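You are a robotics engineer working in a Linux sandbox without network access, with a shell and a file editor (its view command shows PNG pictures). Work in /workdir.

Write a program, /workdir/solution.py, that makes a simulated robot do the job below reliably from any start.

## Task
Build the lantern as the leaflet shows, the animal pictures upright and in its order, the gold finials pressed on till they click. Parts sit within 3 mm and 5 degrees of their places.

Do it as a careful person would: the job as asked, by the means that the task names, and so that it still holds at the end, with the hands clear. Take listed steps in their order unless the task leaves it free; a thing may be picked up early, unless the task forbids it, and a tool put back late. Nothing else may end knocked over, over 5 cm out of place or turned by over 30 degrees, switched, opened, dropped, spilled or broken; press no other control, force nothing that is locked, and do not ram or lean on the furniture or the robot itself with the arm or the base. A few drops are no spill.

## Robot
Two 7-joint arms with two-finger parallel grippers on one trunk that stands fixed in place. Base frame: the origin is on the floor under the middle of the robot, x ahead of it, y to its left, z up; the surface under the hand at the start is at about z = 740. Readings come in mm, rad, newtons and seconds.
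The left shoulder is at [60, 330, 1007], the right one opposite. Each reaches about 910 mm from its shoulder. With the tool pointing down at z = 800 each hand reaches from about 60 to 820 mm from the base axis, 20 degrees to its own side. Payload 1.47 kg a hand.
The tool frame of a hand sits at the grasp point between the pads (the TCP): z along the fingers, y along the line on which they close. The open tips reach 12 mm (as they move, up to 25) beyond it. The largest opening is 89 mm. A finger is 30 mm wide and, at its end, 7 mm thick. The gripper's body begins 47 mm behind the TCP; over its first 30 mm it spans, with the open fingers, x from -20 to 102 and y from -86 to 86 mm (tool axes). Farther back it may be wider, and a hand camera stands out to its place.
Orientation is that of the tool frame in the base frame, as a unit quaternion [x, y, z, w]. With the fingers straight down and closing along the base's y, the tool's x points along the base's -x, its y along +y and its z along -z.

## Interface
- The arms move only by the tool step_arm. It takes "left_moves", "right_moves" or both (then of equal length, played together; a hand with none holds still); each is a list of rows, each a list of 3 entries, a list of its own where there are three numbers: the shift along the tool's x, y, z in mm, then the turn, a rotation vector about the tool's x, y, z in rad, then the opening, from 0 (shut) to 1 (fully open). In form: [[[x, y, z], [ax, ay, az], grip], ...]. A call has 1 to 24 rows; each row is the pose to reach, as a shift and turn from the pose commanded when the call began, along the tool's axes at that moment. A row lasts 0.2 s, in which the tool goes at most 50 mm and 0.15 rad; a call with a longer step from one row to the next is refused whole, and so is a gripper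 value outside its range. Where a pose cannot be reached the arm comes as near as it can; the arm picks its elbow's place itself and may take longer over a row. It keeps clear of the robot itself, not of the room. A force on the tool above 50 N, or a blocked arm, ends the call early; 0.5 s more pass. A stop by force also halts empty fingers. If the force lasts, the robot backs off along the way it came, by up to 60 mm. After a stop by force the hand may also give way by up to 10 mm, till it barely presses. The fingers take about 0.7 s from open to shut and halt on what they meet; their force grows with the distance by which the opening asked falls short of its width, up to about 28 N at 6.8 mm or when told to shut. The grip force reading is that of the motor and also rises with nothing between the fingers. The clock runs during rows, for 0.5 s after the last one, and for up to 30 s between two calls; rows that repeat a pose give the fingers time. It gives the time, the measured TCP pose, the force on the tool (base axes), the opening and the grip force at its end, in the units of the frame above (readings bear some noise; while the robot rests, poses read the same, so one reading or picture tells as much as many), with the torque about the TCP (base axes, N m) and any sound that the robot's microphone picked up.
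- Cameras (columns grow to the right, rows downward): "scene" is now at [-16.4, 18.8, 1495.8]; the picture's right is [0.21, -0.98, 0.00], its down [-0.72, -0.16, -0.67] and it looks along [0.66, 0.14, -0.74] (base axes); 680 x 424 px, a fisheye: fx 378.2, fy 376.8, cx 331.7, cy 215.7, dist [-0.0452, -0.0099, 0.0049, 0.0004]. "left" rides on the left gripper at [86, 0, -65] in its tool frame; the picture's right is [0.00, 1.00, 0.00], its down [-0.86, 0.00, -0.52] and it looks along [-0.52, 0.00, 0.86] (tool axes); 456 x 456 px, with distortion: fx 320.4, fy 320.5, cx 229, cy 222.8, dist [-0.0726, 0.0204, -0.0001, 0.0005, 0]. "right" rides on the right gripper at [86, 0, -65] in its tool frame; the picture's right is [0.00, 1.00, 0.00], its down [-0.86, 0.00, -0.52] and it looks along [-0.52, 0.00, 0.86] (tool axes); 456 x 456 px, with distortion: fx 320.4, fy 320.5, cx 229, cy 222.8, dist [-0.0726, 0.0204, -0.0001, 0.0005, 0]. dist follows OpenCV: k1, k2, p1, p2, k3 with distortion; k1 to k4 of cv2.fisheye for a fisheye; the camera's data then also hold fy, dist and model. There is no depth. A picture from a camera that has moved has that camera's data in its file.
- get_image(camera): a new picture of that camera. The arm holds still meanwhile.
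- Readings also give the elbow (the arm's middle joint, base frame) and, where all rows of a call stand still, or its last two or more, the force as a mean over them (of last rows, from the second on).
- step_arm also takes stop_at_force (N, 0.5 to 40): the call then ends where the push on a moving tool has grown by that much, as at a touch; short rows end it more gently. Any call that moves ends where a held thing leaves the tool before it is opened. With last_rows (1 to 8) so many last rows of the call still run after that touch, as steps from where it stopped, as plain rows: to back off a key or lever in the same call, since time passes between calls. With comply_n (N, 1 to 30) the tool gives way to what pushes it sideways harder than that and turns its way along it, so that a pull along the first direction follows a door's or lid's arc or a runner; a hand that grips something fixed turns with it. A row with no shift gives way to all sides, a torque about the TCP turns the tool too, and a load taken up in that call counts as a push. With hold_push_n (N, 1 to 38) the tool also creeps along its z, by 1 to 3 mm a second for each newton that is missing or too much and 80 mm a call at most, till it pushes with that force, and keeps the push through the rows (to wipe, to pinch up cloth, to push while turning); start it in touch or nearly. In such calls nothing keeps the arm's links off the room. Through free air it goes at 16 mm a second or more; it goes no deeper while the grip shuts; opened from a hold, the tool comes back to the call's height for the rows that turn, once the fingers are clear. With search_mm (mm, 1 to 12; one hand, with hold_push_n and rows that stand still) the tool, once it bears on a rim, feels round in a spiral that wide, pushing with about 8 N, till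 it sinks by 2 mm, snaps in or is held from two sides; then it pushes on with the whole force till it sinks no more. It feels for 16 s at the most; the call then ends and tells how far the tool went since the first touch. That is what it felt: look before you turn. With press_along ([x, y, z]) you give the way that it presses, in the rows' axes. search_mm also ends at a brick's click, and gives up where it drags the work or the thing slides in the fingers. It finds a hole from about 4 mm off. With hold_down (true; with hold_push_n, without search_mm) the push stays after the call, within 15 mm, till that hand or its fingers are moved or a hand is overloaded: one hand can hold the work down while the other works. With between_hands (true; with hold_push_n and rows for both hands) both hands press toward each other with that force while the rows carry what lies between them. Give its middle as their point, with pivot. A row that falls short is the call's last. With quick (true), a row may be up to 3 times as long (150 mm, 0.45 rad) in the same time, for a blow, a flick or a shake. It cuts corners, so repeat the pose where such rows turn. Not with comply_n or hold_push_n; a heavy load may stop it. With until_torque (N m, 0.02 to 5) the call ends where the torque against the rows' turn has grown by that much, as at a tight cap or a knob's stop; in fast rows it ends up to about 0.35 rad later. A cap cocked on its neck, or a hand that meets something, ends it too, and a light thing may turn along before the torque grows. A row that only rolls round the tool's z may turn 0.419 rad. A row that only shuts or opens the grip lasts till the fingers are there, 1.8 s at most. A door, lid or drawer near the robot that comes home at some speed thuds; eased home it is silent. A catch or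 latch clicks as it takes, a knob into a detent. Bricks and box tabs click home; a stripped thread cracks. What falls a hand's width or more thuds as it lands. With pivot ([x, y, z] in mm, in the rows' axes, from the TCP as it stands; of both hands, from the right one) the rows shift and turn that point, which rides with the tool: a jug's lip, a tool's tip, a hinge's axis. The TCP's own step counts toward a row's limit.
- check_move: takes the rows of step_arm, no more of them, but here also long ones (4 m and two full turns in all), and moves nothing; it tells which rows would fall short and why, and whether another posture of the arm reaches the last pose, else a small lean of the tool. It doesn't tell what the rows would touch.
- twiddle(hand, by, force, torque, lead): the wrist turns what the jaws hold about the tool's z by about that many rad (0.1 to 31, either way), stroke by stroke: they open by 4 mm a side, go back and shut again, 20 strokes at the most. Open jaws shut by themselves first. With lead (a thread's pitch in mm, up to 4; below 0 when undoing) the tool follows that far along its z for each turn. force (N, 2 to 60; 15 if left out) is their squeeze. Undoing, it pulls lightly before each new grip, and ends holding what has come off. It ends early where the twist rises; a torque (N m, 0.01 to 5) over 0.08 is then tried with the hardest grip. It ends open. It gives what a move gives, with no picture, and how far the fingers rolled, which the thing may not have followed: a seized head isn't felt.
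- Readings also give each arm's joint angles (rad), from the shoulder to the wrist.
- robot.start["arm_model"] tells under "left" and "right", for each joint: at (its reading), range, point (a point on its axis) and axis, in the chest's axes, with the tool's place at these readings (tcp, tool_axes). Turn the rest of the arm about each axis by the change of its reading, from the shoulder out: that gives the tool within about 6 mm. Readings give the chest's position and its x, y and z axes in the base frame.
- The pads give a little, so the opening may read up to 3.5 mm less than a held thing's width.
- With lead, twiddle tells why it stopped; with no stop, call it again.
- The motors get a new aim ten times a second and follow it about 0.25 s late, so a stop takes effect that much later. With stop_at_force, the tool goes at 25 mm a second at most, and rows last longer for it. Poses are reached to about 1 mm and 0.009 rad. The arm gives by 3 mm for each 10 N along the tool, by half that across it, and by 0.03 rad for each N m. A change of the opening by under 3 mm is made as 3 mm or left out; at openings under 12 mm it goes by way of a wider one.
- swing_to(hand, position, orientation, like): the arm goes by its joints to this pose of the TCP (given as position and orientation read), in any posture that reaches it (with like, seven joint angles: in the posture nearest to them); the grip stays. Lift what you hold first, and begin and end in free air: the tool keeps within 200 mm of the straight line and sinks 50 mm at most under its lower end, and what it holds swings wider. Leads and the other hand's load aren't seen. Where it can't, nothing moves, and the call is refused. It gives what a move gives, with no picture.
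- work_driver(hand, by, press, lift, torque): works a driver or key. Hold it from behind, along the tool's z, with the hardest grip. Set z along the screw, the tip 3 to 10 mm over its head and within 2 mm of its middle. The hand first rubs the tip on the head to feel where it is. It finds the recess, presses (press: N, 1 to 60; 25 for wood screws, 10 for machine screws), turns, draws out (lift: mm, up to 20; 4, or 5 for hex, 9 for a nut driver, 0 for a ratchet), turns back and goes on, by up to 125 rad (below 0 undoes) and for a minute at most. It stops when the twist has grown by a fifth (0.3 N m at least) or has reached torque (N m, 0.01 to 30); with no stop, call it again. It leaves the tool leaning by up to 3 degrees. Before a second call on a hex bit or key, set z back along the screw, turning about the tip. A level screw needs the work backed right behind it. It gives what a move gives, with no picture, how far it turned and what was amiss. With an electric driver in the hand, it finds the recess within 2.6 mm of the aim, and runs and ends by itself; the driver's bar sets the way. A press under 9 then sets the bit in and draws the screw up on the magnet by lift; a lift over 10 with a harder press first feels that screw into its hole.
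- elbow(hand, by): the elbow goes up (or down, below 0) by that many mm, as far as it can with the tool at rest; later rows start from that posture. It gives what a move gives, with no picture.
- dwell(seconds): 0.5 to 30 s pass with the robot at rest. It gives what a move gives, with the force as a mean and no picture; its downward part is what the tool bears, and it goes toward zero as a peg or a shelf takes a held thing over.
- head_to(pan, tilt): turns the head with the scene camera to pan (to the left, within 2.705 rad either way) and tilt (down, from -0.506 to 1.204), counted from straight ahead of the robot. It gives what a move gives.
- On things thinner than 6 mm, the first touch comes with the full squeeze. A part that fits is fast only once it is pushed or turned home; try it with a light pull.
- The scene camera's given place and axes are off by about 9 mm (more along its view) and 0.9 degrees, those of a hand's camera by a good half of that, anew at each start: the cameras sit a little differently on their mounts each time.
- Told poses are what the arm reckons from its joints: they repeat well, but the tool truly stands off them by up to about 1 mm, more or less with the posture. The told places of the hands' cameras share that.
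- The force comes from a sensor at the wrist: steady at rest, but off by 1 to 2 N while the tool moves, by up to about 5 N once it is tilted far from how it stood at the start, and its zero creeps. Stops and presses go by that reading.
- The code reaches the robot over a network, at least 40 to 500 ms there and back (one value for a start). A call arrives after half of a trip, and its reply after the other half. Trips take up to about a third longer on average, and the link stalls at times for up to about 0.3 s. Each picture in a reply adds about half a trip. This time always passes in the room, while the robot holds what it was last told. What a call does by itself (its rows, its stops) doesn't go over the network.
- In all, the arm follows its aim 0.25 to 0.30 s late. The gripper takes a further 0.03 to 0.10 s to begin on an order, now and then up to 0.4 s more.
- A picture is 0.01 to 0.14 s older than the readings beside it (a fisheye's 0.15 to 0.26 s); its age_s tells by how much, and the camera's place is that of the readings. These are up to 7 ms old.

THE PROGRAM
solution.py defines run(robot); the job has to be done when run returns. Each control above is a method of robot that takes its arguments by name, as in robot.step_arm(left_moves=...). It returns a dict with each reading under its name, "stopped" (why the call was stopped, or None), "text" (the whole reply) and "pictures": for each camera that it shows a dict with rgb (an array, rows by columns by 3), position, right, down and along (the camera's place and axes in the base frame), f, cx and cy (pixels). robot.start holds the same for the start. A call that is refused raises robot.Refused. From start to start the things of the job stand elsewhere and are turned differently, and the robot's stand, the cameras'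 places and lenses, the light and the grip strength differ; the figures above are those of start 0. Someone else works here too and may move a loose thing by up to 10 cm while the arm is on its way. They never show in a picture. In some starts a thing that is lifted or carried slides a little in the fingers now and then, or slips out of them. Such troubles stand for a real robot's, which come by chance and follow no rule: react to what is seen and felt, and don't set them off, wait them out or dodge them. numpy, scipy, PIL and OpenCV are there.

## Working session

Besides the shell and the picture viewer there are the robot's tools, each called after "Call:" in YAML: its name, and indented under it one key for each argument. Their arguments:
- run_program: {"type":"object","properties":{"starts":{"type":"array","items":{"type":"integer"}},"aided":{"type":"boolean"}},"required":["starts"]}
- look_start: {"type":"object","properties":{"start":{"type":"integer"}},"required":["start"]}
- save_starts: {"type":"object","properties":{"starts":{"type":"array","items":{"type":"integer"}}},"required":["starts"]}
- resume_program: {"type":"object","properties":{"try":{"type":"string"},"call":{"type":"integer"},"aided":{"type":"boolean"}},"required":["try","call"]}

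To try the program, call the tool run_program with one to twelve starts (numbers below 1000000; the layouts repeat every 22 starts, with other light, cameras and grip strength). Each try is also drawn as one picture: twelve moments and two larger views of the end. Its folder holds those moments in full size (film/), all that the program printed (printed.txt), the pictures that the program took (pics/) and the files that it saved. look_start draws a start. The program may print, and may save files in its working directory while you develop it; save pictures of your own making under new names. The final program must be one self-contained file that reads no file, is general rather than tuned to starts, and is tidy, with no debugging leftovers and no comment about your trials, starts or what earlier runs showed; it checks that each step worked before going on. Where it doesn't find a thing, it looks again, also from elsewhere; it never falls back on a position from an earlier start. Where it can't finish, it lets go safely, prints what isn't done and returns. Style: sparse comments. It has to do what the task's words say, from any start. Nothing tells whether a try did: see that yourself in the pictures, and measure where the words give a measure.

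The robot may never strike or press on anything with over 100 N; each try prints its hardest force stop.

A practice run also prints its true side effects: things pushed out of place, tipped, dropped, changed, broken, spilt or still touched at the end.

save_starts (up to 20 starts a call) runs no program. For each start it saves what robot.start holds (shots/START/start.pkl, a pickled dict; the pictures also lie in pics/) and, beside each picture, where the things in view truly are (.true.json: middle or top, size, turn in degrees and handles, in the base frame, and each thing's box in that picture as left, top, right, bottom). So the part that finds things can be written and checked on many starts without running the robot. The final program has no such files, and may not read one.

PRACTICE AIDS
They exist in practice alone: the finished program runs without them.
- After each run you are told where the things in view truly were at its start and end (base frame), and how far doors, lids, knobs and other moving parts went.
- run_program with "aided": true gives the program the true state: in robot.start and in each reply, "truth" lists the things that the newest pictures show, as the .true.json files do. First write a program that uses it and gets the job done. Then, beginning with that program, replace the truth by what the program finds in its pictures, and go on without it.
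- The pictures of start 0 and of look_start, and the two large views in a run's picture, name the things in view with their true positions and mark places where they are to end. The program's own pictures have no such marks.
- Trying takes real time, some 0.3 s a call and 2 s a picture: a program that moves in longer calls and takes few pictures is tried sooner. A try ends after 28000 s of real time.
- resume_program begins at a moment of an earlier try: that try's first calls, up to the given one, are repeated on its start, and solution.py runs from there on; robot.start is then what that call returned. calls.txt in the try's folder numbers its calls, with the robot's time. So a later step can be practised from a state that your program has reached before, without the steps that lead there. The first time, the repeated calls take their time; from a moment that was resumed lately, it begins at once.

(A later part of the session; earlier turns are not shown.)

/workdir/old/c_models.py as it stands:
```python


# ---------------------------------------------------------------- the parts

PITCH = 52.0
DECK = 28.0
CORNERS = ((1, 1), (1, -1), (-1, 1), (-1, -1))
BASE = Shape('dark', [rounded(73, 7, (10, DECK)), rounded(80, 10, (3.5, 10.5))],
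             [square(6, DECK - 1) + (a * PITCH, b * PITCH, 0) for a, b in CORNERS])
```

```bash
cd /workdir && cat a_geo.py b_vision.py
```

```text
from functools import lru_cache
from itertools import combinations, product

import cv2
import numpy as np
from scipy.spatial.transform import Rotation

TABLE = 740.0
FULL_GAP = 89.0
EX, EY, EZ = np.eye(3)
DOWN = np.diag([-1.0, 1.0, -1.0])
rad = np.radians


class Trouble(Exception):
    """A step did not work and may be tried again."""


class Lost(Trouble):
    """The held part left the fingers."""


# ---------------------------------------------------------------- geometry

def vec(*v):
    return np.array(v, float)


def norm(v):
    return float(np.sqrt(np.dot(v, v)))


def unit(v):
    return np.asarray(v, float) / norm(v)


def cross(a, b):
    return vec(a[1] * b[2] - a[2] * b[1], a[2] * b[0] - a[0] * b[2], a[0] * b[1] - a[1] * b[0])


def rot(v):
    return cv2.Rodrigues(np.asarray(v, float))[0]


def rotvec(R):
    return Rotation.from_matrix(R).as_rotvec()


def wrap(a, period=2 * np.pi):
    return (a + period / 2) % period - period / 2


def angle(a, b):
    return float(np.arctan2(norm(cross(a, b)), np.dot(a, b)))


def align(a, b):
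    """Rotation vector of the shortest turn that takes direction a to b."""
    c = cross(a, b)
    return c / norm(c) * angle(a, b) if norm(c) > 1e-9 else np.zeros(3)


def heading(v):
    return float(np.arctan2(v[1], v[0]))


def pose(p=(0, 0, 0), R=None):
    T = np.eye(4)
    T[:3, 3] = p
    if R is not None:
        T[:3, :3] = R
    return T


def shift(x=0.0, y=0.0, z=0.0):
    return pose((x, y, z))


def turn(v):
    return pose(R=rot(v))


def level(p, yaw):
    return pose(p, rot(yaw * EZ))


def inv(T):
    return pose(-T[:3, :3].T @ T[:3, 3], T[:3, :3].T)


def apply(T, points):
    return np.asarray(points, float) @ T[:3, :3].T + T[:3, 3]


def pos(T):
    return T[:3, 3].copy()


def yaw_of(T):
    return heading(T[:3, 0])


def tilt_of(T):
    return angle(T[:3, 2], EZ)


def raised(T, dz):
    return shift(z=dz) @ T


def from_above(p, yaw, pitch=0.0, roll=0.0):
    """Tool pose with the camera side toward yaw; pitch > 0 lifts the camera side."""
    return pose(p, rot((yaw + np.pi) * EZ) @ DOWN @ rot(pitch * EY) @ rot(roll * EX))


def apart(A, B):
    return norm(pos(A) - pos(B)), norm(rotvec(A[:3, :3].T @ B[:3, :3]))


def between(A, B, step):
    """Poses on the straight way from A to B, at most `step` mm apart."""
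    distance, bend = apart(A, B)
    n = max(1, int(np.ceil(max(distance / step, bend / 0.12))))
    axis = rotvec(A[:3, :3].T @ B[:3, :3])
    return [pose(pos(A) + (pos(B) - pos(A)) * s, A[:3, :3] @ rot(axis * s)) for s in np.arange(1, n + 1) / n]


def spun(T, period, count):
    return [turn(period * k / count * EZ) @ T for k in range(count)]


def block(x, y, z):
    """Lowest and highest corner of a box; a single number stands for that far either way."""
    return np.array([(-s, s) if np.isscalar(s) else sorted(s) for s in (x, y, z)], float).T


def corners(b):
    return np.array([(x, y, z) for x in b[:, 0] for y in b[:, 1] for z in b[:, 2]])


def skin(blocks, spacing):
    """Points spread over the faces of boxes."""
    points = []
    for low, high in blocks:
        step = max(spacing, (high - low).max() / 10)
        grid = np.stack(np.meshgrid(*[np.linspace(a, b, int(np.ceil((b - a) / step)) + 1)
                                      for a, b in zip(low, high)]), -1).reshape(-1, 3)
        points.append(grid[((grid == low) | (grid == high)).any(1)])
    return np.vstack(points)


class Boxes:
    """Boxes in the room, given as groups of (blocks, pose)."""

    def __init__(self, groups):
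        items = [(b, T) for blocks, T in groups for b in blocks]
        self.axes = np.array([T[:3, :3] for _, T in items]).reshape(-1, 3, 3)
        self.middle = np.array([apply(T, b.mean(0)) for b, T in items]).reshape(-1, 1, 3)
        self.half = np.array([(b[1] - b[0]) / 2 for b, _ in items]).reshape(-1, 1, 3)

    def distances(self, points, which=slice(None)):
        out = np.abs((points - self.middle[which]) @ self.axes[which]) - self.half[which]
        return np.sqrt((np.maximum(out, 0) ** 2).sum(-1)) + np.minimum(out.max(-1), 0)

    def gaps(self, points, radii=0.0, enough=40.0):
        """For each box its distance from the balls around the points, counted up to `enough`."""
        middle = (points.min(0) + points.max(0)) / 2
        near = self.distances(middle)[:, 0] < norm(points.max(0) - middle) + np.max(radii) + enough
        return np.r_[np.minimum((self.distances(points, near) - radii).min(1), enough), enough]

    def cut(self, origin, points, grow=1.0):
        """Which of the lines from origin to the points meet a box."""
        start = (origin - self.middle) @ self.axes
        step = (points - origin) @ self.axes + 1e-9
        a, b = (-self.half - grow - start) / step, (self.half + grow - start) / step
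        enter, leave = np.minimum(a, b).max(-1), np.maximum(a, b).min(-1)
        return ((enter < leave) & (enter < 1) & (enter > 0)).any(0)


# ---------------------------------------------------------------- pictures

class View:
    """A picture and the pose of its camera: a told pose and a correction to it."""

    def __init__(self, picture, told, camera, hands):
        self.rgb = np.asarray(picture['rgb'], np.float32)
        self.told, self.camera, self.hands = told, camera, hands
        self.focal = vec(picture['f'], picture.get('fy', picture['f']))
        self.centre = vec(picture['cx'], picture['cy'])
        self.dist = np.r_[picture.get('dist', []), np.zeros(5)][:5]
        self.fisheye = picture.get('model') == 'fisheye'
        self.size = self.rgb.shape[1::-1]
        self.channels = {}
        logs = np.log(cv2.GaussianBlur(self.rgb, (0, 0), 0.7) + 6).transpose(2, 0, 1)
        self.tones = np.stack([logs[0] - logs[1], logs[1] - logs[2], logs.mean(0)], -1)
        self.tones -= camera.wood_tone(self.tones[::3, ::3].reshape(-1, 3))
        light = self.tones[..., 2]
        self.tones[..., 1] += 0.12 * np.maximum(light, -0.8) + 0.3 * np.clip(light - 0.25, 0, 0.4)

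    @property
    def T(self):
        return self.told @ self.camera.fix

    def pixels(self, P):
        """Pixels of points given in the camera's frame."""
        xy = P[:, :2] / np.maximum(P[:, 2:], 1.0)
        r2 = (xy ** 2).sum(1, keepdims=True) + 1e-12
        k = self.dist
        if self.fisheye:
            t2 = np.arctan(np.sqrt(r2)) ** 2
            xy = xy * np.sqrt(t2 / r2) * (1 + t2 * (k[0] + t2 * (k[1] + t2 * (k[2] + t2 * k[3]))))
        else:
            r2 = np.minimum(r2, 1.5)
            xy = (xy * (1 + r2 * (k[0] + r2 * (k[1] + r2 * k[4])) + 2 * (k[2] * xy[:, 1:] + k[3] * xy[:, :1]))
                  + r2 * vec(k[3], k[2]))
        return xy * self.focal + self.centre

    def project(self, points):
        return self.pixels(apply(inv(self.T), np.reshape(points, (-1, 3))))

    def on_level(self, uv, z):
        """Where the pixels' rays meet the height z."""
        K = np.array([[self.focal[0], 0, self.centre[0]], [0, self.focal[1], self.centre[1]], [0, 0, 1]])
        uv = np.array(uv, float).reshape(-1, 1, 2)
        xy = cv2.fisheye.undistortPoints(uv, K, self.dist[:4]) if self.fisheye else cv2.undistortPoints(uv, K, self.dist)
        rays = np.c_[xy.reshape(-1, 2), np.ones(len(uv))] @ self.T[:3, :3].T
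        return pos(self.T) + rays * (z - self.T[2, 3]) / np.minimum(rays[:, 2:], -1e-3)

    def inside(self, uv, margin=0):
        return ((uv >= margin) & (uv <= np.array(self.size) - 1 - margin)).all(-1)

    def paint(self, solids):
        """Mask of convex solids, each given by its corners in the camera's frame."""
        canvas = np.zeros(self.size[::-1], np.uint8)
        for P in solids:
            P = P[P[:, 2] > 5]
            if len(P) > 3:
                outline = cv2.convexHull(np.clip(self.pixels(P) * 8, -3e4, 3e4).astype(np.int32))
                cv2.fillConvexPoly(canvas, outline, 1, shift=3)
        return canvas

    def clear(self, groups, z):
        """Mask of the pixels that see down to the height z past the hands and the groups of (blocks, pose)."""
        width, height = (n // 4 for n in self.size)
        uv = np.stack(np.meshgrid(np.arange(width), np.arange(height)), -1) * 4 + 1.5
        hidden = Boxes(self.hands + groups).cut(pos(self.T), self.on_level(uv, z), 3.0)
        return cv2.resize(np.float32(~hidden).reshape(height, width), self.size, interpolation=cv2.INTER_NEAREST)

    def channel(self, colour):
        """A picture that is near 1 on things of that colour and near 0 on the table."""
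        if colour not in self.channels:
            self.channels[colour] = np.float32(COLOURS[colour](*self.tones.transpose(2, 0, 1)))
        return self.channels[colour]


class Camera:
    """What has been learnt about a camera: how it sits on its mount and how it sees the table's wood."""

    def __init__(self):
        self.fix = np.eye(4)
        self.wood = vec(0.28, 0.46, 4.5)
        self.settled = False

    def wood_tone(self, tones):
        spread = vec(0.07, 0.12, 1.0) if self.settled else vec(0.17, 0.24, 0.9)
        wooden = (np.abs(tones - self.wood) < spread).all(1)
        if wooden.mean() < 0.06:
            return self.wood
        tone = np.median(tones[wooden], 0)
        if not self.settled:
            self.wood, self.settled = tone, True
        return tone


class Shape:
    """Convex solids whose outline is looked for, and rims of holes in faces that look up."""

    def __init__(self, colour, solids, blocks, rims=(), rim_colour='hole'):
        self.colour, self.rim_colour, self.blocks = colour, rim_colour, blocks
        groups = [np.asarray(g, float) for g in list(solids) + list(rims)]
        self.points = np.vstack(groups)
        ends = np.cumsum([0] + [len(g) for g in groups])
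        index = [np.arange(a, b) for a, b in zip(ends, ends[1:])]
        self.solids, self.rims = index[:len(solids)], index[len(solids):]
        self.middle = (self.points.min(0) + self.points.max(0)) / 2


def lathe(profile, sides=32):
    t = (np.arange(sides) + 0.5) * 2 * np.pi / sides
    return np.vstack([np.c_[r * np.cos(t), r * np.sin(t), np.full(sides, z)] for r, z in profile])


def square(half, z):
    return np.array([(half, half, z), (-half, half, z), (-half, -half, z), (half, -half, z)], float)


def rounded(half, radius, levels):
    t = np.linspace(0, np.pi / 2, 6)
    arc = np.c_[np.cos(t), np.sin(t)] * radius + half - radius
    ring = np.vstack([arc * s for s in ((1, 1), (-1, 1), (-1, -1), (1, -1))])
    return np.vstack([np.c_[ring, np.full(len(ring), z)] for z in levels])


def along_loop(view, P, loop, spacing):
    """Evenly spaced points of a closed loop: their two corners, blend and outward pixel normal."""
    uv = view.pixels(P[loop])
    edge = np.roll(uv, -1, 0) - uv
    length = np.hypot(*edge.T) + 1e-9
    ends = np.cumsum(length)
    count = int(min(ends[-1] / spacing, 600))
    at = (np.arange(count) + 0.5) * ends[-1] / max(count, 1)
    k = np.searchsorted(ends, at)
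    part = 1 - (ends[k] - at) / length[k]
    a, b = loop[k], np.roll(loop, -1)[k]
    blend = part * P[a, 2] / (part * P[a, 2] + (1 - part) * P[b, 2])
    side = np.sign((uv[:, 0] * edge[:, 1] - uv[:, 1] * edge[:, 0]).sum())
    return a, b, blend, side * np.c_[edge[k, 1], -edge[k, 0]] / length[k, None]


def find_edges(image, uv, normal, reach):
    """Where along each normal the image falls most steeply, and by how much."""
    steps = np.arange(-reach - 1.5, reach + 1.6, 0.5)
    side = np.c_[-normal[:, 1], normal[:, 0]]
    profile = 0
    for k in (-1, 0, 1):
        at = ((uv + k * side)[:, None] + normal[:, None] * steps[None, :, None]).astype(np.float32)
        profile = profile + cv2.remap(image, at[..., 0], at[..., 1], cv2.INTER_CUBIC,
                                      borderMode=cv2.BORDER_REPLICATE) / 3
    fall, steps = profile[:, :-4] - profile[:, 4:], steps[2:-2]
    peak = (fall[:, 1:-1] >= fall[:, :-2]) & (fall[:, 1:-1] >= fall[:, 2:])
    k = np.argmax(peak * fall[:, 1:-1] * np.exp(-0.5 * (steps[1:-1] / reach) ** 2), 1) + 1
    rows = np.arange(len(uv))
    a, b, c = fall[rows, k - 1], fall[rows, k], fall[rows, k + 1]
    return steps[k] + 0.25 * np.clip((a - c) / np.minimum(a - 2 * b + c, -1e-6), -1, 1), b * peak[rows, k - 1]


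class Sight:
    """A shape as one view should show it, among things (shape, pose) that may hide its edges."""

    def __init__(self, view, shape, others=()):
        self.view, self.shape = view, shape
        self.screens = Boxes(view.hands + [(s.blocks, T) for s, T in others])
        self.alike = Boxes([(s.blocks, T) for s, T in others if s.colour == shape.colour])

    def measure(self, M, reach):
        """Find the edges near where they lie when the shape's pose in the camera's frame is M."""
        view, shape = self.view, self.shape
        P = apply(M, shape.points)
        loops = [(s[cv2.convexHull(np.float32(P[s, :2] / P[s, 2:]), returnPoints=False).ravel()], True,
                  [P[other] for other in shape.solids if other is not s]) for s in shape.solids if P[s, 2].min() > 5]
        loops += [(r, False, []) for r in shape.rims if P[r, 2].min() > 5]
        found = [np.zeros((0, 8))]
        for loop, outer, rest in loops:
            a, b, blend, normal = along_loop(view, P, loop, 2.0)
            points = P[a] + (P[b] - P[a]) * blend[:, None]
            uv = view.pixels(points)
            keep = np.flatnonzero(view.inside(uv, 5))
            own = view.paint(rest)
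            for out in (0.0, 2.0):
                u, v = np.rint(uv[keep] + out * normal[keep]).astype(int).T
                keep = keep[own[v, u] == 0]
            hidden = self.screens.cut(pos(view.T), apply(view.T, points[keep]))
            keep = keep[~(hidden | outer & self.alike.cut(pos(view.T), apply(view.T, 5 * points[keep])))]
            if len(keep):
                image = view.channel(shape.colour if outer else shape.rim_colour)
                offset, strength = find_edges(image, uv[keep], normal[keep], reach)
                place = (uv[keep] * normal[keep]).sum(1) + offset
                found.append(np.c_[a[keep], b[keep], blend[keep], normal[keep], place, strength,
                                   np.full(len(keep), outer)])
        found = np.vstack(found)
        a, b = shape.points[found[:, :2].T.astype(int)]
        self.points, self.normal, self.place = a + (b - a) * found[:, 2:3], found[:, 3:5], found[:, 5]
        self.weight = np.clip((found[:, 6] - 0.06) / 0.14, 0, 1) * (0.5 + 0.5 * found[:, 7])

    def errors(self, M):
        return (self.view.pixels(apply(M, self.points)) * self.normal).sum(1) - self.place


class Fit:
    """Adjusts x, zero beforehand give or take sigma, till the sights lie on the pictures' edges.

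    poses(x) gives for each sight its shape's pose in the camera's frame.
    """

    def __init__(self, sights, poses, sigma, reach):
        sigma = np.asarray(sigma, float)
        x = np.zeros(len(sigma))

        def errors(y):
            return np.concatenate([s.errors(M) for s, M in zip(sights, poses(y * sigma))])

        for reach in [r for r in (30, 22, 15, 10, 7, 5, 3, 2, 2) if r <= reach + 1]:
            for sight, M in zip(sights, poses(x * sigma)):
                sight.measure(M, reach)
            weight = np.concatenate([s.weight for s in sights])
            e = errors(x)
            J = np.column_stack([(errors(x + 0.01 * d) - e) / 0.01 for d in np.eye(len(x))])
            dx = np.zeros(len(x))
            for scale in (0.7 * reach, 0.4 * reach, 0.25 * reach, 0.25 * reach):
                w = weight / (1 + ((e + J @ dx) / scale) ** 2) ** 2
                H = J.T @ (J * w[:, None]) + np.eye(len(x))
                dx = -np.linalg.solve(H, J.T @ (w * e) + x)
            x += dx
        self.x = x * sigma
        self.spread = np.sqrt(np.diag(np.linalg.inv(H))) * sigma
        good = (np.abs(e + J @ dx) < 1.2) & (weight > 0.1)
        self.count, self.tried = int(good.sum()), len(good)
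        self.score = self.count / max(self.tried, 12)


def nudge(x):
    return pose(x[:3], rot(x[3:6]))


class Search:
    """Looks over a whole view, at a coarse scale, for a shape in one of its resting poses."""

    def __init__(self, view, shape, rests, groups):
        self.view, self.shape, self.rests = view, shape, rests
        outline = apply(rests[0], shape.points)
        self.width, self.height = norm(np.ptp(outline, axis=0)), apply(rests[0], shape.middle)[2]
        pixels = self.width * view.focal[0] / max(1.2 * (view.T[2, 3] - self.height), 60)
        self.shrink = int(np.clip(np.ceil(pixels / 75), 1, 8))
        clear = view.clear(groups, outline[:, 2].max())
        self.image, self.clear = (cv2.resize(i, None, fx=1 / self.shrink, fy=1 / self.shrink, interpolation=cv2.INTER_AREA)
                                  for i in (np.minimum(view.channel(shape.colour), 1) * clear, clear))

    def correlate(self, T, span):
        """Slide T over its level, by up to span pixels, to where the shape stands out most.

        Gives by how much it stands out, the share of it that is in view and the pose.
        """
        P = apply(inv(self.view.T) @ T, self.shape.points)
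        uv = (self.view.pixels(P) + 0.5) / self.shrink - 0.5
        ring = int(np.clip(np.ptp(uv, axis=0).min() / 6, 2, 4))
        low = np.floor(uv.min(0)).astype(int) - ring - 1
        size = np.ceil(uv.max(0)).astype(int) + ring + 2 - low
        if size.max() > 300 or P[:, 2].min() < 20:
            return 0.0, 0.0, T
        inner = np.zeros(size[::-1], np.uint8)
        for solid in self.shape.solids:
            cv2.fillConvexPoly(inner, cv2.convexHull(np.rint((uv[solid] - low) * 8).astype(np.int32)), 1, shift=3)
        outer = cv2.dilate(inner, np.ones((2 * ring + 1,) * 2, np.uint8)) - inner
        inner -= cv2.erode(inner, np.ones((2 * ring + 3,) * 2, np.uint8))
        move = np.array([[1, 0, span - low[0]], [0, 1, span - low[1]]], float)
        windows = [cv2.warpAffine(i, move, tuple(int(n) for n in size + 2 * span)) for i in (self.image, self.clear)]
        (around, rim), (within, share) = ([cv2.matchTemplate(w, np.float32(mask) / max(int(mask.sum()), 1), cv2.TM_CCORR)
                                           for w in windows] for mask in (outer, inner))
        _, contrast, _, (u, v) = cv2.minMaxLoc(within / np.maximum(share, 0.6) - around / np.maximum(rim, 0.2))
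        middle = apply(T, self.shape.middle)
        there = self.view.on_level(self.view.project(middle) + (vec(u, v) - span) * self.shrink, middle[2])[0]
        return contrast, float(share[v, u]), shift(*(there - middle)) @ T

    def candidates(self, allowed):
        v, u = np.nonzero(cv2.blur(self.image, (2, 2)) > 0.35)
        if not len(u):
            return []
        seeds = self.view.on_level((np.c_[u, v] + 0.5) * self.shrink - 0.5, self.height)
        seeds = seeds[allowed(seeds)]
        _, cell, counts = np.unique(np.floor(seeds[:, :2] / (0.5 * self.width + 15)) @ (1, 1000), False, True, True)
        found = []
        for k in np.argsort(-counts)[:40]:
            seed = seeds[cell == k].mean(0)
            span = int(0.4 * self.width * self.view.focal[0] / self.shrink / norm(seed - pos(self.view.T))) + 3
            for reach in (span, span // 3 + 2):
                contrast, _, T = max((self.correlate(shift(*(seed - apply(rest, self.shape.middle))[:2]) @ rest, reach)
                                      for rest in self.rests), key=lambda c: c[0])
                seed = apply(T, self.shape.middle)
                if contrast < 0.1 or not allowed(seed[None])[0]:
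                    break
            else:
                found.append((contrast, T))
        return found
```

```bash
cd /workdir && cat c_models.py d_arms.py
```

```text
# ---------------------------------------------------------------- the parts

def above(x):
    return np.maximum(x, 0)


def toward(rg, gb, hue, start=0.0, width=0.1):
    """How far tones lie from `start` of the way to a hue, less what lies off to its side."""
    size = norm(hue)
    along, aside = (rg * hue[0] + gb * hue[1]) / size, np.abs(rg * hue[1] - gb * hue[0]) / size
    return ((along - 2.5 * above(aside - width)) / size - start) / (1 - start)


# Each takes red over green, green over blue and lightness, as logarithms less those of the table.
COLOURS = {
    'dark': lambda rg, gb, light: (1 - np.exp(light)) / 0.55,
    'hole': lambda rg, gb, light: -light,
    'stain': lambda rg, gb, light: above(toward(rg, gb, (-0.02, -0.33), 0.1, 0.2) - above(-gb - 0.5) / 0.2),
    'paper': lambda rg, gb, light: above(np.minimum(toward(rg, gb, (-0.18, -0.18), 0.25), 1) - above(-rg - 0.3) / 0.12
                                         - above(-light - 0.2) / 0.3),
    'sky': lambda rg, gb, light: above(toward(rg, gb, (-0.55, -0.53), 0.5)),
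    'wax': lambda rg, gb, light: above(-rg / 0.15 - above(-rg - 0.25) / 0.07 - above(-gb - 0.3) / 0.15
                                       - above(-light - 0.45) / 0.3),
    'red': lambda rg, gb, light: above(rg - 0.4 * above(gb) - 0.08) / 0.55,
    'gold': lambda rg, gb, light: above(toward(rg, gb, (0.08, 0.7), 0.1, 0.15)),
    'green': lambda rg, gb, light: above(toward(rg, gb, (-0.62, -0.1), 0.15, 0.2)),
    'rabbit': lambda rg, gb, light: above(toward(rg, gb, (-0.01, 0.38), 0.1, 0.06)),
    'cat': lambda rg, gb, light: above(toward(rg, gb, (0.28, 0.45), 0.1, 0.08)),
    'dog': lambda rg, gb, light: above(toward(rg, gb, (-0.38, -0.78), 0.45)),
    'bear': lambda rg, gb, light: above(toward(rg, gb, (0.14, -0.62), 0.4)),
}

PITCH = 52.0
DECK = 28.0
CORNERS = ((1, 1), (1, -1), (-1, 1), (-1, -1))
BASE = Shape('dark', [rounded(73.2, 7.3, (10, 27.2)), rounded(79.9, 10.4, (3.3, 10.1))],
             [block(73, 73, (0, DECK)), block(80, 80, (0, 11))],
             [square(6, 26.4) + (a * PITCH, b * PITCH, 0) for a, b in CORNERS])
CANDLE = Shape('wax', [lathe([(19, 0), (19, 48)])], [block(18, 18, (0, 48)), block(5, 5, (48, 75))])
POST = Shape('red', [corners(block(9, 9, (17, 136))), corners(block(5.6, 5.6, (0, 17))),
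                     lathe([(4, 136), (4, 155), (2, 158)], 16)],
             [block(9, 9, (17, 136)), block(5.6, 5.6, (0, 17)), block(4, 4, (136, 158))])
SHEET = block(47, 1.5, (0, 96))
PANES = {name: Shape(name, [corners(SHEET)], [SHEET]) for name in ('rabbit', 'dog', 'cat', 'bear')}
BARS = [block(42, 6, (0, 22)), block(47, 1.5, (0, 22))]
RAIL = Shape('red', [corners(b) for b in BARS], BARS)
FRAME = Shape('stain', [rounded(66, 7, (0, 10))],
              [block(66, (s * 36, s * 66), (0, 10)) for s in (1, -1)] +
              [block((s * 36, s * 66), 36, (0, 10)) for s in (1, -1)],
              [lathe([(5.5, 9)], 16) + (a * PITCH, b * PITCH, 0) for a, b in CORNERS])
FINIAL = Shape('gold', [lathe([(9, 0), (9, 17.5), (7.5, 19.5), (5, 22.5), (1.5, 25)])], [block(9, 9, (0, 25))])
ROOF = Shape('green', [np.vstack([square(42, 9), square(42, 12), square(27, 19)]),
                       np.vstack([square(27, 19), square(17, 29)]), np.vstack([square(17, 29), square(11, 38)])],
             [block(35, 35, (0, 9)), block(42, 42, (9, 16)), block(30, 30, (16, 23)), block(20, 20, (23, 33)),
              block(13, 13, (33, 38)), block(10, 10, (38, 61))])

POST_SPACING = 50.0
PANE_SPACING = 120.0
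POST_ROW = Shape('red', [POST.points[s] + (k * POST_SPACING, 0, 0) for k in (-1.5, -0.5, 0.5, 1.5) for s in POST.solids[::2]],
                 [block(84, 9, (0, 158))])


def plain(colour, *blocks):
    return Shape(colour, [corners(b) for b in blocks], blocks)


LEAFLET = plain('paper', block((0, 3), 210, (0, 299)))
CARTON = Shape('red', [corners(block(149, 93, (0, 55)))], [block(156, 100, (0, 60))])
PAD = plain('sky', block(155, 106, (0, 10)))
RACK = plain(None, block(108, 25, (0, 26)))
STAND = plain(None, block(118, 25, (0, 20)))
REST = plain(None, block(45, 45, (0, 16)))


def pinch(low, pitch, x=0.0, y=0.0):
    """Tool pose over a standing part, with the fingertips down to the height `low` at (x, y)."""
    height = low + 13 * abs(np.sin(rad(pitch))) + 10 * np.cos(rad(pitch))
    return from_above((x, y, height), 0, rad(pitch)) @ shift(z=-15)


def pinches(low, pitches, cost=0.0, x=0.0, y=0.0):
    return [(cost + abs(p) / 12 + (p < 0), pinch(low, p, x, y)) for p in pitches]


def across(radius, at, pitches):
    """Grips from above on a round part that lies with its x axis up."""
    return [(cost, pose((-radius, 0, at), rot(np.pi / 2 * EY)) @ turn(a * EZ) @ grip)
            for cost, grip in pinches(2.5, pitches) for a in (0, np.pi)]


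def slant(radius, at):
    """A grip that suits a round part both lying with its x axis up and standing."""
    return from_above((1.5 - radius, 0, at), 0, rad(-30)) @ shift(15, 0, -25)


class Kind:
    """A sort of part. Its places are poses on the base; it meets its neighbours `entry` mm above them.

    `askew` holds the turns, about its own axes, that the closing jaws may give it.
    """

    def __init__(self, shape, places, sides, rests, grips, width, opening, entry, askew=()):
        self.shape, self.places, self.rests = shape, places, rests
        self.turns = spun(np.eye(4), 2 * np.pi, sides)
        self.grips = sorted(grips, key=lambda g: g[0])
        self.width, self.opening, self.entry = width, opening, entry
        self.release = min(opening, width + 11)
        self.askew = [(0.0, np.eye(4))] + [(2 + norm(a) / 6, shift(*shape.middle) @ turn(rad(a)) @ shift(*-shape.middle))
                                           for a in sorted(askew, key=norm)]


def standing(z, period, count):
    return spun(shift(z=TABLE + z), period, count)


def lying(radius):
    return spun(shift(z=TABLE + radius) @ turn(-np.pi / 2 * EY), 2 * np.pi, 12)


def on_corners(z):
    return [shift(a * PITCH, b * PITCH, z) for a, b in CORNERS]


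def on_sides(z):
    """Front, right, back and left."""
    return spun(level((-PITCH, 0, z), np.pi / 2), 2 * np.pi, 4)


PANE_GRIPS = (pinches(60, (0, 15, -15)) + pinches(66, (15, 25), 1, 12) + pinches(68, (-15,), 1.5, -15) +
              pinches(62, (0, -10), 1.5, 10) + pinches(72, (-15,), 2, 20) + pinches(62, (-45,), 0, 33) +
              pinches(70, (-30,), 2.5, 32))
KINDS = {
    'candle': Kind(CANDLE, [shift(z=10)], 12, standing(0, 1, 1), pinches(24, (0, 15, -15, 30)), 38, 62, 18),
    'post': Kind(POST, on_corners(11), 4, standing(9, np.pi / 2, 3),
                 pinches(97, (0, 15, -15, 25)) + pinches(110, (15, -15, 25, -25), 1.5), 18, 32, 17),
    **{name: Kind(PANES[name], [place], 2, standing(6, np.pi, 12), PANE_GRIPS, 3, 28, 141)
       for name, place in zip(('rabbit', 'dog', 'cat', 'bear'), on_sides(DECK))},
    'rail': Kind(RAIL, on_sides(124), 2, standing(0, np.pi, 12), pinches(3.5, (0, 15, -15, 25, -25, 35)), 12, 30, 45,
                 [(a, 0, 0) for a in (12, -12, 22, -22)]),
    'frame': Kind(FRAME, [shift(z=147)], 4, standing(16, np.pi / 2, 6),
                  pinches(1, (0,), y=51) + pinches(1, (0,), y=-51), 30, 52, 22),
    'finial': Kind(FINIAL, on_corners(157), 8, lying(9),
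                   across(9, 10, (0, 15, -15, 30)) + [(0.0, slant(9, 11)), (1.5, slant(9, 13.5))], 17.5, 34, 12,
                   [(a, 0, b) for a in (0, 25, -25) for b in (0, 10, -10) if a or b]),
    'roof': Kind(ROOF, [shift(z=148)], 4, standing(0, np.pi / 2, 6),
                 [(cost + a / 45, turn(rad(a) * EZ) @ g) for cost, g in pinches(40, (0, 15, -15, 25)) for a in (0, 45)],
                 20, 44, 9),
}

MOUNT = pose((86, 0, -65), rot(rad(-31.15) * EY) @ rot(rad(90) * EZ))


def reach_of_tips(gap):
    return 25 - 0.003 * max(gap - 24, 0) ** 2


def finger_blocks(gap):
    tip, half = reach_of_tips(gap), gap / 2
    outer = 50 - 0.11 * gap
    links = ((15, 0, 7, 0, 12), (15, 0, 12, 12, 40), (13, 3, 23, 38, 54), (11, 6, 36, 47, 66), (11, 6, outer, 57, 82))
    return [block(x, (s * (half + a), s * (half + b)), (tip - c, tip - d)) for s in (1, -1) for x, a, b, c, d in links]


def finger_plate(half, end, radius, faces):
    t = np.linspace(0, np.pi / 2, 5)
    arc = np.c_[half - radius + radius * np.cos(t), end - radius + radius * np.sin(t)]
    ring = np.vstack([arc, arc * (-1, 1), [(half, end - 30), (-half, end - 30)]])
    return np.vstack([np.c_[ring[:, 0], np.full(len(ring), y), ring[:, 1]] for y in faces])


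PLATES = [finger_plate(14.5, 10.85, 3.3, (44.7, 46.6)), finger_plate(15.6, 12.0, 3.9, (46.6, 51.6))]
OPEN_TIPS = Shape('dark', PLATES + [p * (1, -1, 1) for p in PLATES], [])
KNUCKLES = [block(30, 90, (-40, -12)), block(30, (53.5, 90), (-40, 0)), block(30, (-53.5, -90), (-40, 0))]
BODY = [block(27, 52, (-90, -46)), block(38, 52, (-190, -90)), block((-60, -32), 16, (-120, -82)),
        block((68, 104), 15, (-100, -60)), block((30, 80), 9, (-135, -88))]


def hand_blocks(gap):
    return finger_blocks(gap) + BODY


@lru_cache(None)
def hand_points(gap, spacing):
    """Points on the hand, and how much room each wants."""
    t = np.linspace(0, np.pi / 2, 4)
    arc = np.r_[np.c_[11.6 + 4 * np.cos(t), 4 * np.sin(t) - 4], [(0, 0), (6, 0), (15.6, -8)]]
    tips = np.array([(a * x, b * (gap / 2 + y), reach_of_tips(gap) + z)
                     for x, z in arc for y in (0, 3.5, 7) for a, b in CORNERS])
    rest = skin([b for b in finger_blocks(gap) if b[1, 2] < reach_of_tips(gap)] + BODY, spacing)
    return np.vstack([tips, rest]), np.r_[np.zeros(len(tips)), np.full(len(rest), 2.0)]


# ---------------------------------------------------------------- arms

class Chain:
    """Forward and inverse kinematics of one arm."""

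    def __init__(self, model, chest):
        self.at = np.array(model['at'])
        self.low, self.high = np.array(model['range']).T
        self.points = np.array(model['point']) + chest
        self.axes = np.array([unit(a) for a in model['axis']])
        self.tool = pose(np.array(model['tcp']) + chest, rot(rotvec(np.array(model['tool_axes']).T)))
        self.shoulder = self.points[0]
        self.hand = np.sign(self.axes[0][2])

    def forward(self, q):
        R, t = np.eye(3), np.zeros(3)
        points, axes = np.empty((7, 3)), np.empty((7, 3))
        for i in range(7):
            points[i], axes[i] = R @ self.points[i] + t, R @ self.axes[i]
            R = R @ rot(self.axes[i] * (q[i] - self.at[i]))
            t = points[i] - R @ self.points[i]
        return pose(t, R) @ self.tool, points, axes

    def solve(self, T, q, steps=25):
        """Joint angles for T with the elbow up, the last joint unbounded; None if out of reach."""
        q = np.array(q, float)
        for i in range(steps):
            now, points, axes = self.forward(q)
            e = np.r_[(pos(T) - pos(now)) / 300, cv2.Rodrigues(T[:3, :3] @ now[:3, :3].T)[0].ravel()]
            if norm(e) < 1e-3 and i > 1:
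                return q
            J = np.vstack([np.cross(axes, pos(now) - points).T / 300, axes.T])
            back = J.T @ np.linalg.inv(J @ J.T + 1e-4 * np.eye(6))
            relax = np.zeros(7)
            relax[2] = -0.5 * q[2] * (i < 8)
            dq = back @ (e - J @ relax) + relax
            q += dq * min(1.0, 0.6 / (np.abs(dq).max() + 1e-9))
            q[:6] = np.clip(q[:6], self.low[:6] + 0.03, self.high[:6] - 0.03)
            q[3] = max(q[3], 0.62)
        return None

    def posture(self, T):
        """The usual posture for T, or None."""
        out = pos(T) - 250 * T[:3, 2] - self.shoulder
        if norm(out) > 730:
            return None
        q = vec(self.hand * heading(out), 0.3, 0, 1.6, 0, 1.25, 0)
        now = self.forward(q)[0]
        q[6] = -self.hand * wrap(heading(rot(-align(-EZ, T[:3, 2])) @ T[:3, 0]) - yaw_of(now))
        q = self.solve(T, q)
        if q is None or abs(wrap(q[6])) > self.high[6] - 0.12:
            return None
        return np.r_[q[:6], wrap(q[6])]


class Arm:
    def __init__(self, bot, name):
        start = bot.robot.start
        self.bot, self.name = bot, name
        self.chain = Chain(start['arm_model'][name], np.array(start['chest position']))
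        self.read(start)
        self.aim = self.at
        self.opening = min(FULL_GAP, self.gap)

    def read(self, reply):
        self.at = pose(reply[self.name + '_position'],
                       Rotation.from_quat(reply[self.name + '_orientation']).as_matrix())
        self.q = np.array(reply[self.name + '_joint angles'])
        self.gap = reply[self.name + '_finger_gap']
        self.force = np.array(reply[self.name + '_force'])
        self.moment = np.array(reply[self.name + '_moment'])

    def send(self, poses, **options):
        """One step_arm call through absolute poses."""
        steps = [inv(self.aim) @ T for T in poses]
        grip = float(np.clip(self.opening / FULL_GAP, 0, 1))
        rows = [[pos(S).tolist(), rotvec(S[:3, :3]).tolist(), grip] for S in steps]
        reply = self.bot.call('step_arm', **{self.name + '_moves': rows}, **options)
        free = not options and not reply['stopped'] and norm(self.force) < 2
        self.aim = self.at if free or reply['stopped'] or apart(self.at, poses[-1])[0] > 12 else poses[-1]
        return reply

    def move(self, goal, step=40.0):
        poses = between(self.aim, goal, step)
        while poses:
            batch, poses = poses[:24], poses[24:]
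            reply = self.send(batch)
            miss = apart(self.at, batch[-1])
            if reply['stopped'] or miss[0] > 4 or miss[1] > 0.04:
                raise Trouble('%s arm did not get there: %s' % (
                    self.name, reply['stopped'] or '%.0f mm short' % miss[0]))

    def swing(self, T, q=None):
        q = self.chain.posture(T) if q is None else q
        reply = self.bot.call('swing_to', hand=self.name, position=pos(T).tolist(), like=q.tolist(),
                              orientation=Rotation.from_matrix(T[:3, :3]).as_quat().tolist())
        self.aim = T
        return reply

    def grip(self, opening):
        self.opening = opening
        self.send([self.aim])
        return self.gap


class Bot:
    def __init__(self, robot):
        self.robot = robot
        self.left, self.right = Arm(self, 'left'), Arm(self, 'right')
        self.arms = self.left, self.right

    def call(self, name, **arguments):
        reply = getattr(self.robot, name)(**arguments)
        if 'left_position' in reply:
            for arm in self.arms:
                arm.read(reply)
        return reply
```

```bash
cd /workdir && cat e_world.py f_plan.py
```

```text
# ---------------------------------------------------------------- what stands where

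class Thing:
    def __init__(self, shape, T):
        self.shape, self.T = shape, T

    @property
    def middle(self):
        return apply(self.T, self.shape.middle)


class World:
    def __init__(self):
        self.things = []
        self.low, self.high = vec(150, -700), vec(1150, 900)

    def add(self, shape, T):
        self.things.append(Thing(shape, T))
        return self.things[-1]

    def others(self, *without):
        return [(t.shape, t.T) for t in self.things if t not in without]

    def groups(self, *without):
        return [(shape.blocks, T) for shape, T in self.others(*without)]

    def on_table(self, points, margin=0.0):
        return ((points[:, :2] > self.low + margin) & (points[:, :2] < self.high - margin)).all(1)

    def find_table(self, view):
        grid = np.stack(np.meshgrid(np.arange(100, 1300, 4.0), np.arange(-900, 1100, 4.0), [TABLE]), -1)[:, :, 0]
        uv = np.float32(view.project(grid).reshape(grid.shape[:2] + (2,)))
        tones = cv2.blur(cv2.remap(view.tones, uv, None, cv2.INTER_LINEAR, borderValue=(1, 1, 1)), (3, 3))
        wood = (np.abs(tones[..., 0] + tones[..., 1]) < 0.19) & (tones[..., 2] > -0.7)
        _, labels = cv2.connectedComponents(cv2.morphologyEx(np.uint8(wood), cv2.MORPH_OPEN, np.ones((7, 7))))
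        top = labels == 1 + np.argmax(np.bincount(labels.ravel(), minlength=2)[1:])
        x, y = (np.ma.array(grid[..., k], mask=~top) for k in (0, 1))
        self.low = vec(np.percentile(x.min(1).compressed(), 35), np.percentile(y.min(0).compressed(), 30))
        self.high = vec(np.percentile(x.max(1).compressed(), 90), np.percentile(y.max(0).compressed(), 70))

    def slide(self, views, shape, T, without=(), reach=6, sigma=(10, 10, 0.2)):
        """Fit a thing's place and turn on its level."""
        middle = apply(T, shape.middle)
        views = [v for v in views if v.inside(v.project(middle), -10)[0]]
        sights = [Sight(v, shape, self.others(*without)) for v in views]

        def moved(x):
            return level(middle + (x[0], x[1], 0), x[2]) @ shift(*-middle) @ T

        fit = Fit(sights, lambda x: [inv(v.T) @ moved(x) for v in views], sigma, reach)
        return fit, moved(fit.x)

    def find(self, views, shape, rests, count=1, without=(), near=None, leads=None):
        """(score, pose) for up to `count` things of that shape which aren't known yet, the clearest first."""
        groups = self.groups(*without)
        taken = Boxes(groups)

        def allowed(points):
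            return self.on_table(points) & (near is None or np.hypot(*(points - near[0]).T[:2]) < near[1])

        def distinct(found):
            kept = []
            for score, T in sorted(found, key=lambda f: -f[0]):
                if all(norm(apply(T, shape.middle) - apply(other, shape.middle)) > 20 for _, other in kept):
                    kept.append((score, T))
            return kept

        searches = [Search(view, shape, rests, groups) for view in views]
        hints = []
        for search in searches[:leads]:
            for _, T in distinct(search.candidates(allowed))[:count + 5]:
                contrast, share = np.array([s.correlate(T, 3)[:2] for s in searches]).T
                hints.append((contrast @ share / (share.sum() + 0.1), T))
        rated = []
        for contrast, T in distinct(hints)[:count + 4]:
            fit, T = self.slide(views, shape, T, without, 6 * max(s.shrink for s in searches))
            if contrast > 0.1 and taken.gaps(apply(T, [shape.middle])).min() > 6:
                rated.append((contrast * fit.score, T))
        return [found for found in distinct(rated)[:count] if found[0] > 0.05]

    def survey(self, views):
        """Add what stands around the base, the large things first so that they explain their pictures."""
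        def place(shape, rests, count=1, leads=None):
            return [self.add(shape, T) for _, T in self.find(views, shape, rests, count, leads=leads)]

        place(LEAFLET, [level((0, 0, TABLE), rad(a)) @ turn(rad(31) * EY) for a in range(-15, 16, 5)], leads=1)
        for shape in (CARTON, PAD):
            place(shape, standing(0, np.pi, 12), leads=1)
        for _, T in self.find(views, POST_ROW, standing(9, np.pi, 24), leads=4):
            self.add(RACK, shift(z=TABLE - T[2, 3]) @ T)
            for k in (-1.5, -0.5, 0.5, 1.5):
                self.add(POST, T @ shift(k * POST_SPACING))
        panes = [pane for name in ('dog', 'bear', 'cat', 'rabbit') for pane in place(PANES[name], KINDS[name].rests)]
        for a, b in combinations(panes, 2):
            if abs(norm(a.middle - b.middle) - PANE_SPACING) < 15:
                self.add(STAND, level(np.r_[(a.middle + b.middle)[:2] / 2, TABLE], heading(a.middle - b.middle)))
        for frame in place(FRAME, KINDS['frame'].rests):
            self.add(REST, shift(z=TABLE - frame.T[2, 3]) @ frame.T)
        for name, count in (('roof', 1), ('candle', 1), ('rail', 4), ('finial', 4)):
            place(KINDS[name].shape, KINDS[name].rests, count)


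# ---------------------------------------------------------------- planning

HOVER = 75.0
LOOK = 20.0


class Hold:
    """An arm with one grip on a part that is, or counts as being, at the pose T."""

    def __init__(self, cost, arm, grip, T):
        self.cost, self.arm, self.grip, self.T = cost, arm, grip, T

    @property
    def tool(self):
        return self.T @ self.grip


class Room:
    """What the arms have to keep clear of just now, and the ways that this leaves them."""

    def __init__(self, world, arms, groups):
        wall = block((-500, 1500), (world.low[1] - 235, world.low[1] - 35), (0, 2500))
        self.world, self.arms, self.groups = world, arms, groups
        self.boxes = Boxes(groups + [([wall], np.eye(4))])

    def gaps(self, arm, q, points, radii, enough):
        """Distances of the points on the hand, and of the arm, from the things; and of all from the table."""
        T, joints, _ = arm.chain.forward(q)
        points = apply(T, points)
        limbs = np.array([joints[3], (joints[3] + joints[4]) / 2, joints[4], joints[6]])
        thick = vec(122, 90, 70, 55)
        return (np.r_[self.boxes.gaps(points, radii, enough), self.boxes.gaps(limbs, thick, enough)],
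                min((points[:, 2] - radii).min(), (limbs[:, 2] - thick).min()) - TABLE)

    def stance(self, arm, T, gap, rise):
        """The cost of coming down to the tool pose T from `rise` above it."""
        points, radii = hand_points(gap, 6)
        if (apply(T, points)[:, 2] - radii).min() < TABLE + 0.7:
            return np.inf
        q, cost = arm.chain.posture(raised(T, rise)), 0.0
        for height in (rise, rise / 2, 15, 0):
            q = None if q is None else arm.chain.solve(raised(T, height), q)
            if q is None or abs(q[6]) > arm.chain.high[6] - 0.1:
                return np.inf
            gaps = self.gaps(arm, q, points, radii, 12)[0]
            if gaps.min() < 0.3:
                return np.inf
            cost = max(cost, (above(10 - gaps) ** 2).sum() / 25 + 6 * above(0.85 - q[3]))
        return cost

    def hold(self, kind, arm, grip, T, rise=None):
        """The best way to take a part at T or, coming from `rise` above, to put it there."""
        gap, best = kind.release if rise else kind.opening, Hold(np.inf, arm, grip, T)
        for (cost, askew), S in product(kind.askew[:1] if rise else kind.askew, kind.turns):
            if cost < best.cost:
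                there = T @ askew @ S
                lift = TABLE + 1.2 - apply(there @ grip, hand_points(gap, 6)[0])[:, 2].min()
                there = raised(there, lift) if cost and 0 < lift < 6 else there
                cost += self.stance(arm, there @ grip, gap, rise or HOVER)
                best = Hold(cost, arm, grip, there) if cost < best.cost else best
        return best

    def holds(self, kind, T, rise=None):
        """All the workable holds at T, the cheapest first."""
        found = []
        for (cost, grip), arm in product(kind.grips, self.arms):
            found.append(self.hold(kind, arm, grip, T, rise))
            found[-1].cost += cost / 2
        return sorted((h for h in found if h.cost < np.inf), key=lambda h: h.cost)

    def match(self, kind, holds, T, rise=None, bound=np.inf):
        """The cheapest of the holds that also works at T: the cost of both, that hold and the one at T."""
        best = bound, None, None
        for hold in holds:
            if hold.cost < best[0]:
                other = self.hold(kind, hold.arm, hold.grip, T, rise)
                if hold.cost + other.cost < best[0]:
                    best = hold.cost + other.cost, hold, other
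        return best

    def spots(self, kind):
        """Poses in which a part can be set down on the table for a while, those between the arms first."""
        grid = np.array([(x, y, TABLE + 10) for x in np.arange(90, 400, 50) + self.world.low[0]
                         for y in np.arange(self.world.low[1] + 200, self.world.high[1] - 200, 50)])
        grid = grid[self.boxes.distances(grid).min(0) > norm(kind.shape.points.max(0)[:2]) + 45]
        grid = grid[np.argsort(np.hypot(grid[:, 0] - 400, grid[:, 1]))[:12]]
        return [[shift(x, y) @ rest for rest in kind.rests] for x, y, _ in grid]

    def relay(self, kind, takes, puts):
        """The cost and the four holds for going by way of the table."""
        best = np.inf, None
        for n, poses in enumerate(self.spots(kind)):
            if best[0] < takes[0].cost + puts[0].cost + 2 + 2 * n:
                break
            for T in poses:
                second, put, again = self.match(kind, puts[:4], T, None, best[0] - takes[0].cost)
                if put:
                    first, take, down = self.match(kind, takes[:4], T, HOVER, best[0] - second)
                    best = (first + second, [take, down, again, put]) if take else best
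        return best

    def handover(self, kind, takes, puts):
        """The cost and the four holds for passing a pane from hand to hand."""
        best = np.inf, None
        for take, put, x in product(takes, puts, (400, 460)):
            if take.arm is put.arm or take.cost + put.cost >= best[0] or take.grip[0, 3] < 25:
                continue
            T = level((x, 0, TABLE + 180), np.pi / 2 * np.sign(take.arm.chain.shoulder[1]))
            give = Hold(self.stance(take.arm, T @ take.grip, kind.opening, 20), take.arm, take.grip, T)
            beside = Room(self.world, self.arms, self.groups + [(hand_blocks(kind.release), give.tool)])
            again = beside.hold(kind, put.arm, put.grip, T)
            cost = take.cost + give.cost + again.cost + put.cost
            best = (cost, [take, give, again, put]) if cost < best[0] else best
        return best

    def vantage(self, arm, point, distance, lean=0.0, side=0.0):
        """A tool pose from which the camera looks at the point, leaning from the plumb line toward `side`."""
        out = point - arm.chain.shoulder
        for back, spin in product((0, 12, 25, 40), (0, 40, -40, 90, -90, 130, -130)):
            R = rot(rad(lean) * cross(EZ, vec(np.cos(side), np.sin(side), 0)) + rad(back) * unit(cross(out, EZ)))
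            camera = pose(point, R) @ from_above((0, 0, 0), heading(out) + rad(spin)) @ turn(np.pi / 2 * EZ)
            T = camera @ shift(z=-distance) @ inv(MOUNT)
            q = arm.chain.posture(T)
            if q is not None and self.gaps(arm, q, *hand_points(89, 20), 40)[0].min() > 20:
                return T
        return None

    def lifted(self, arm, T, height):
        """T raised, and drawn in as far as the arm's reach needs."""
        inward = unit((arm.chain.shoulder - pos(T)) * (1, 1, 0))
        poses = (shift(*(pull * inward)) @ raised(T, height) for pull in (0, 0.3 * height, 0.6 * height))
        return next((T for T in poses if arm.chain.posture(T) is not None), None)

    def route(self, arm, goal, load):
        """A way to the goal: the pose to rise to, the postures to swing through and the pose to sink from."""
        points, radii = hand_points(round(arm.opening), 20)
        points, radii = np.vstack([points, load]), np.r_[radii, np.zeros(len(load))]

        def clearance(*postures):
            steps = [np.linspace(a, b, 2 + int(np.abs(a - b).max() / 0.05)) for a, b in zip(postures, postures[1:])]
            return min(min(gaps.min(), table) for gaps, table in
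                       (self.gaps(arm, q, points, radii, 30) for q in np.vstack(steps)))

        last = arm.chain.posture(goal)
        if last is None:
            raise Trouble('out of reach for the %s arm' % arm.name)
        ends = min(clearance(arm.q, arm.q), clearance(last, last), 10) - 1
        hub = arm.chain.posture(from_above(arm.chain.shoulder + (370, -0.3 * arm.chain.shoulder[1], 130), 0))
        best = -np.inf, None
        for by_hub, (up, down) in product((False, True), sorted(product((0, 60, 130, 200), repeat=2), key=sum)):
            A, B = self.lifted(arm, arm.aim, up) if up else arm.aim, self.lifted(arm, goal, down)
            first = None if A is None else arm.chain.solve(A, arm.q) if up else arm.q
            if first is None or B is None:
                continue
            postures = [first, arm.chain.posture(B)]
            if by_hub:
                postures.insert(1, np.r_[hub[:6], (first[6] + postures[1][6]) / 2])
            if min(clearance(arm.q, first), clearance(postures[-1], last)) >= ends:
                room = clearance(*postures)
                if room > best[0] + 1:
                    best = room, (A, postures, B)
                if room > 20:
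                    break
        if best[0] < min(ends, 6):
            raise Trouble('no free way for the %s arm' % arm.name)
        return best[1]


def plan(world, arms, kind, parts, places):
    """Which of the parts goes to which of the places, and the holds on its way: two for each carry."""
    rooms = {part: Room(world, arms, world.groups(part)) for part in parts}
    takes = {part: rooms[part].holds(kind, part.T) for part in parts}
    parts = sorted((p for p in parts if takes[p]), key=lambda p: takes[p][0].cost)
    best = np.inf, None
    for part, (k, T) in product(parts, enumerate(places)):
        cost, take, put = rooms[part].match(kind, takes[part], T, kind.entry + LOOK, best[0])
        best = (cost, (part, k, [take, put])) if take else best
    if best[0] > 7 and kind.shape not in (POST, FRAME):
        for part, (k, T) in product(parts, enumerate(places)):
            puts = rooms[part].holds(kind, T, kind.entry + LOOK)
            by_way = rooms[part].handover if kind.shape in PANES.values() else rooms[part].relay
            cost, holds = by_way(kind, takes[part], puts) if puts else (np.inf, None)
            if holds:
                best = min(best, (cost + 4, (part, k, holds)), key=lambda option: option[0])
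                break
    if best[1] is None:
        raise Trouble('no grip reaches it')
    return best[1]
```

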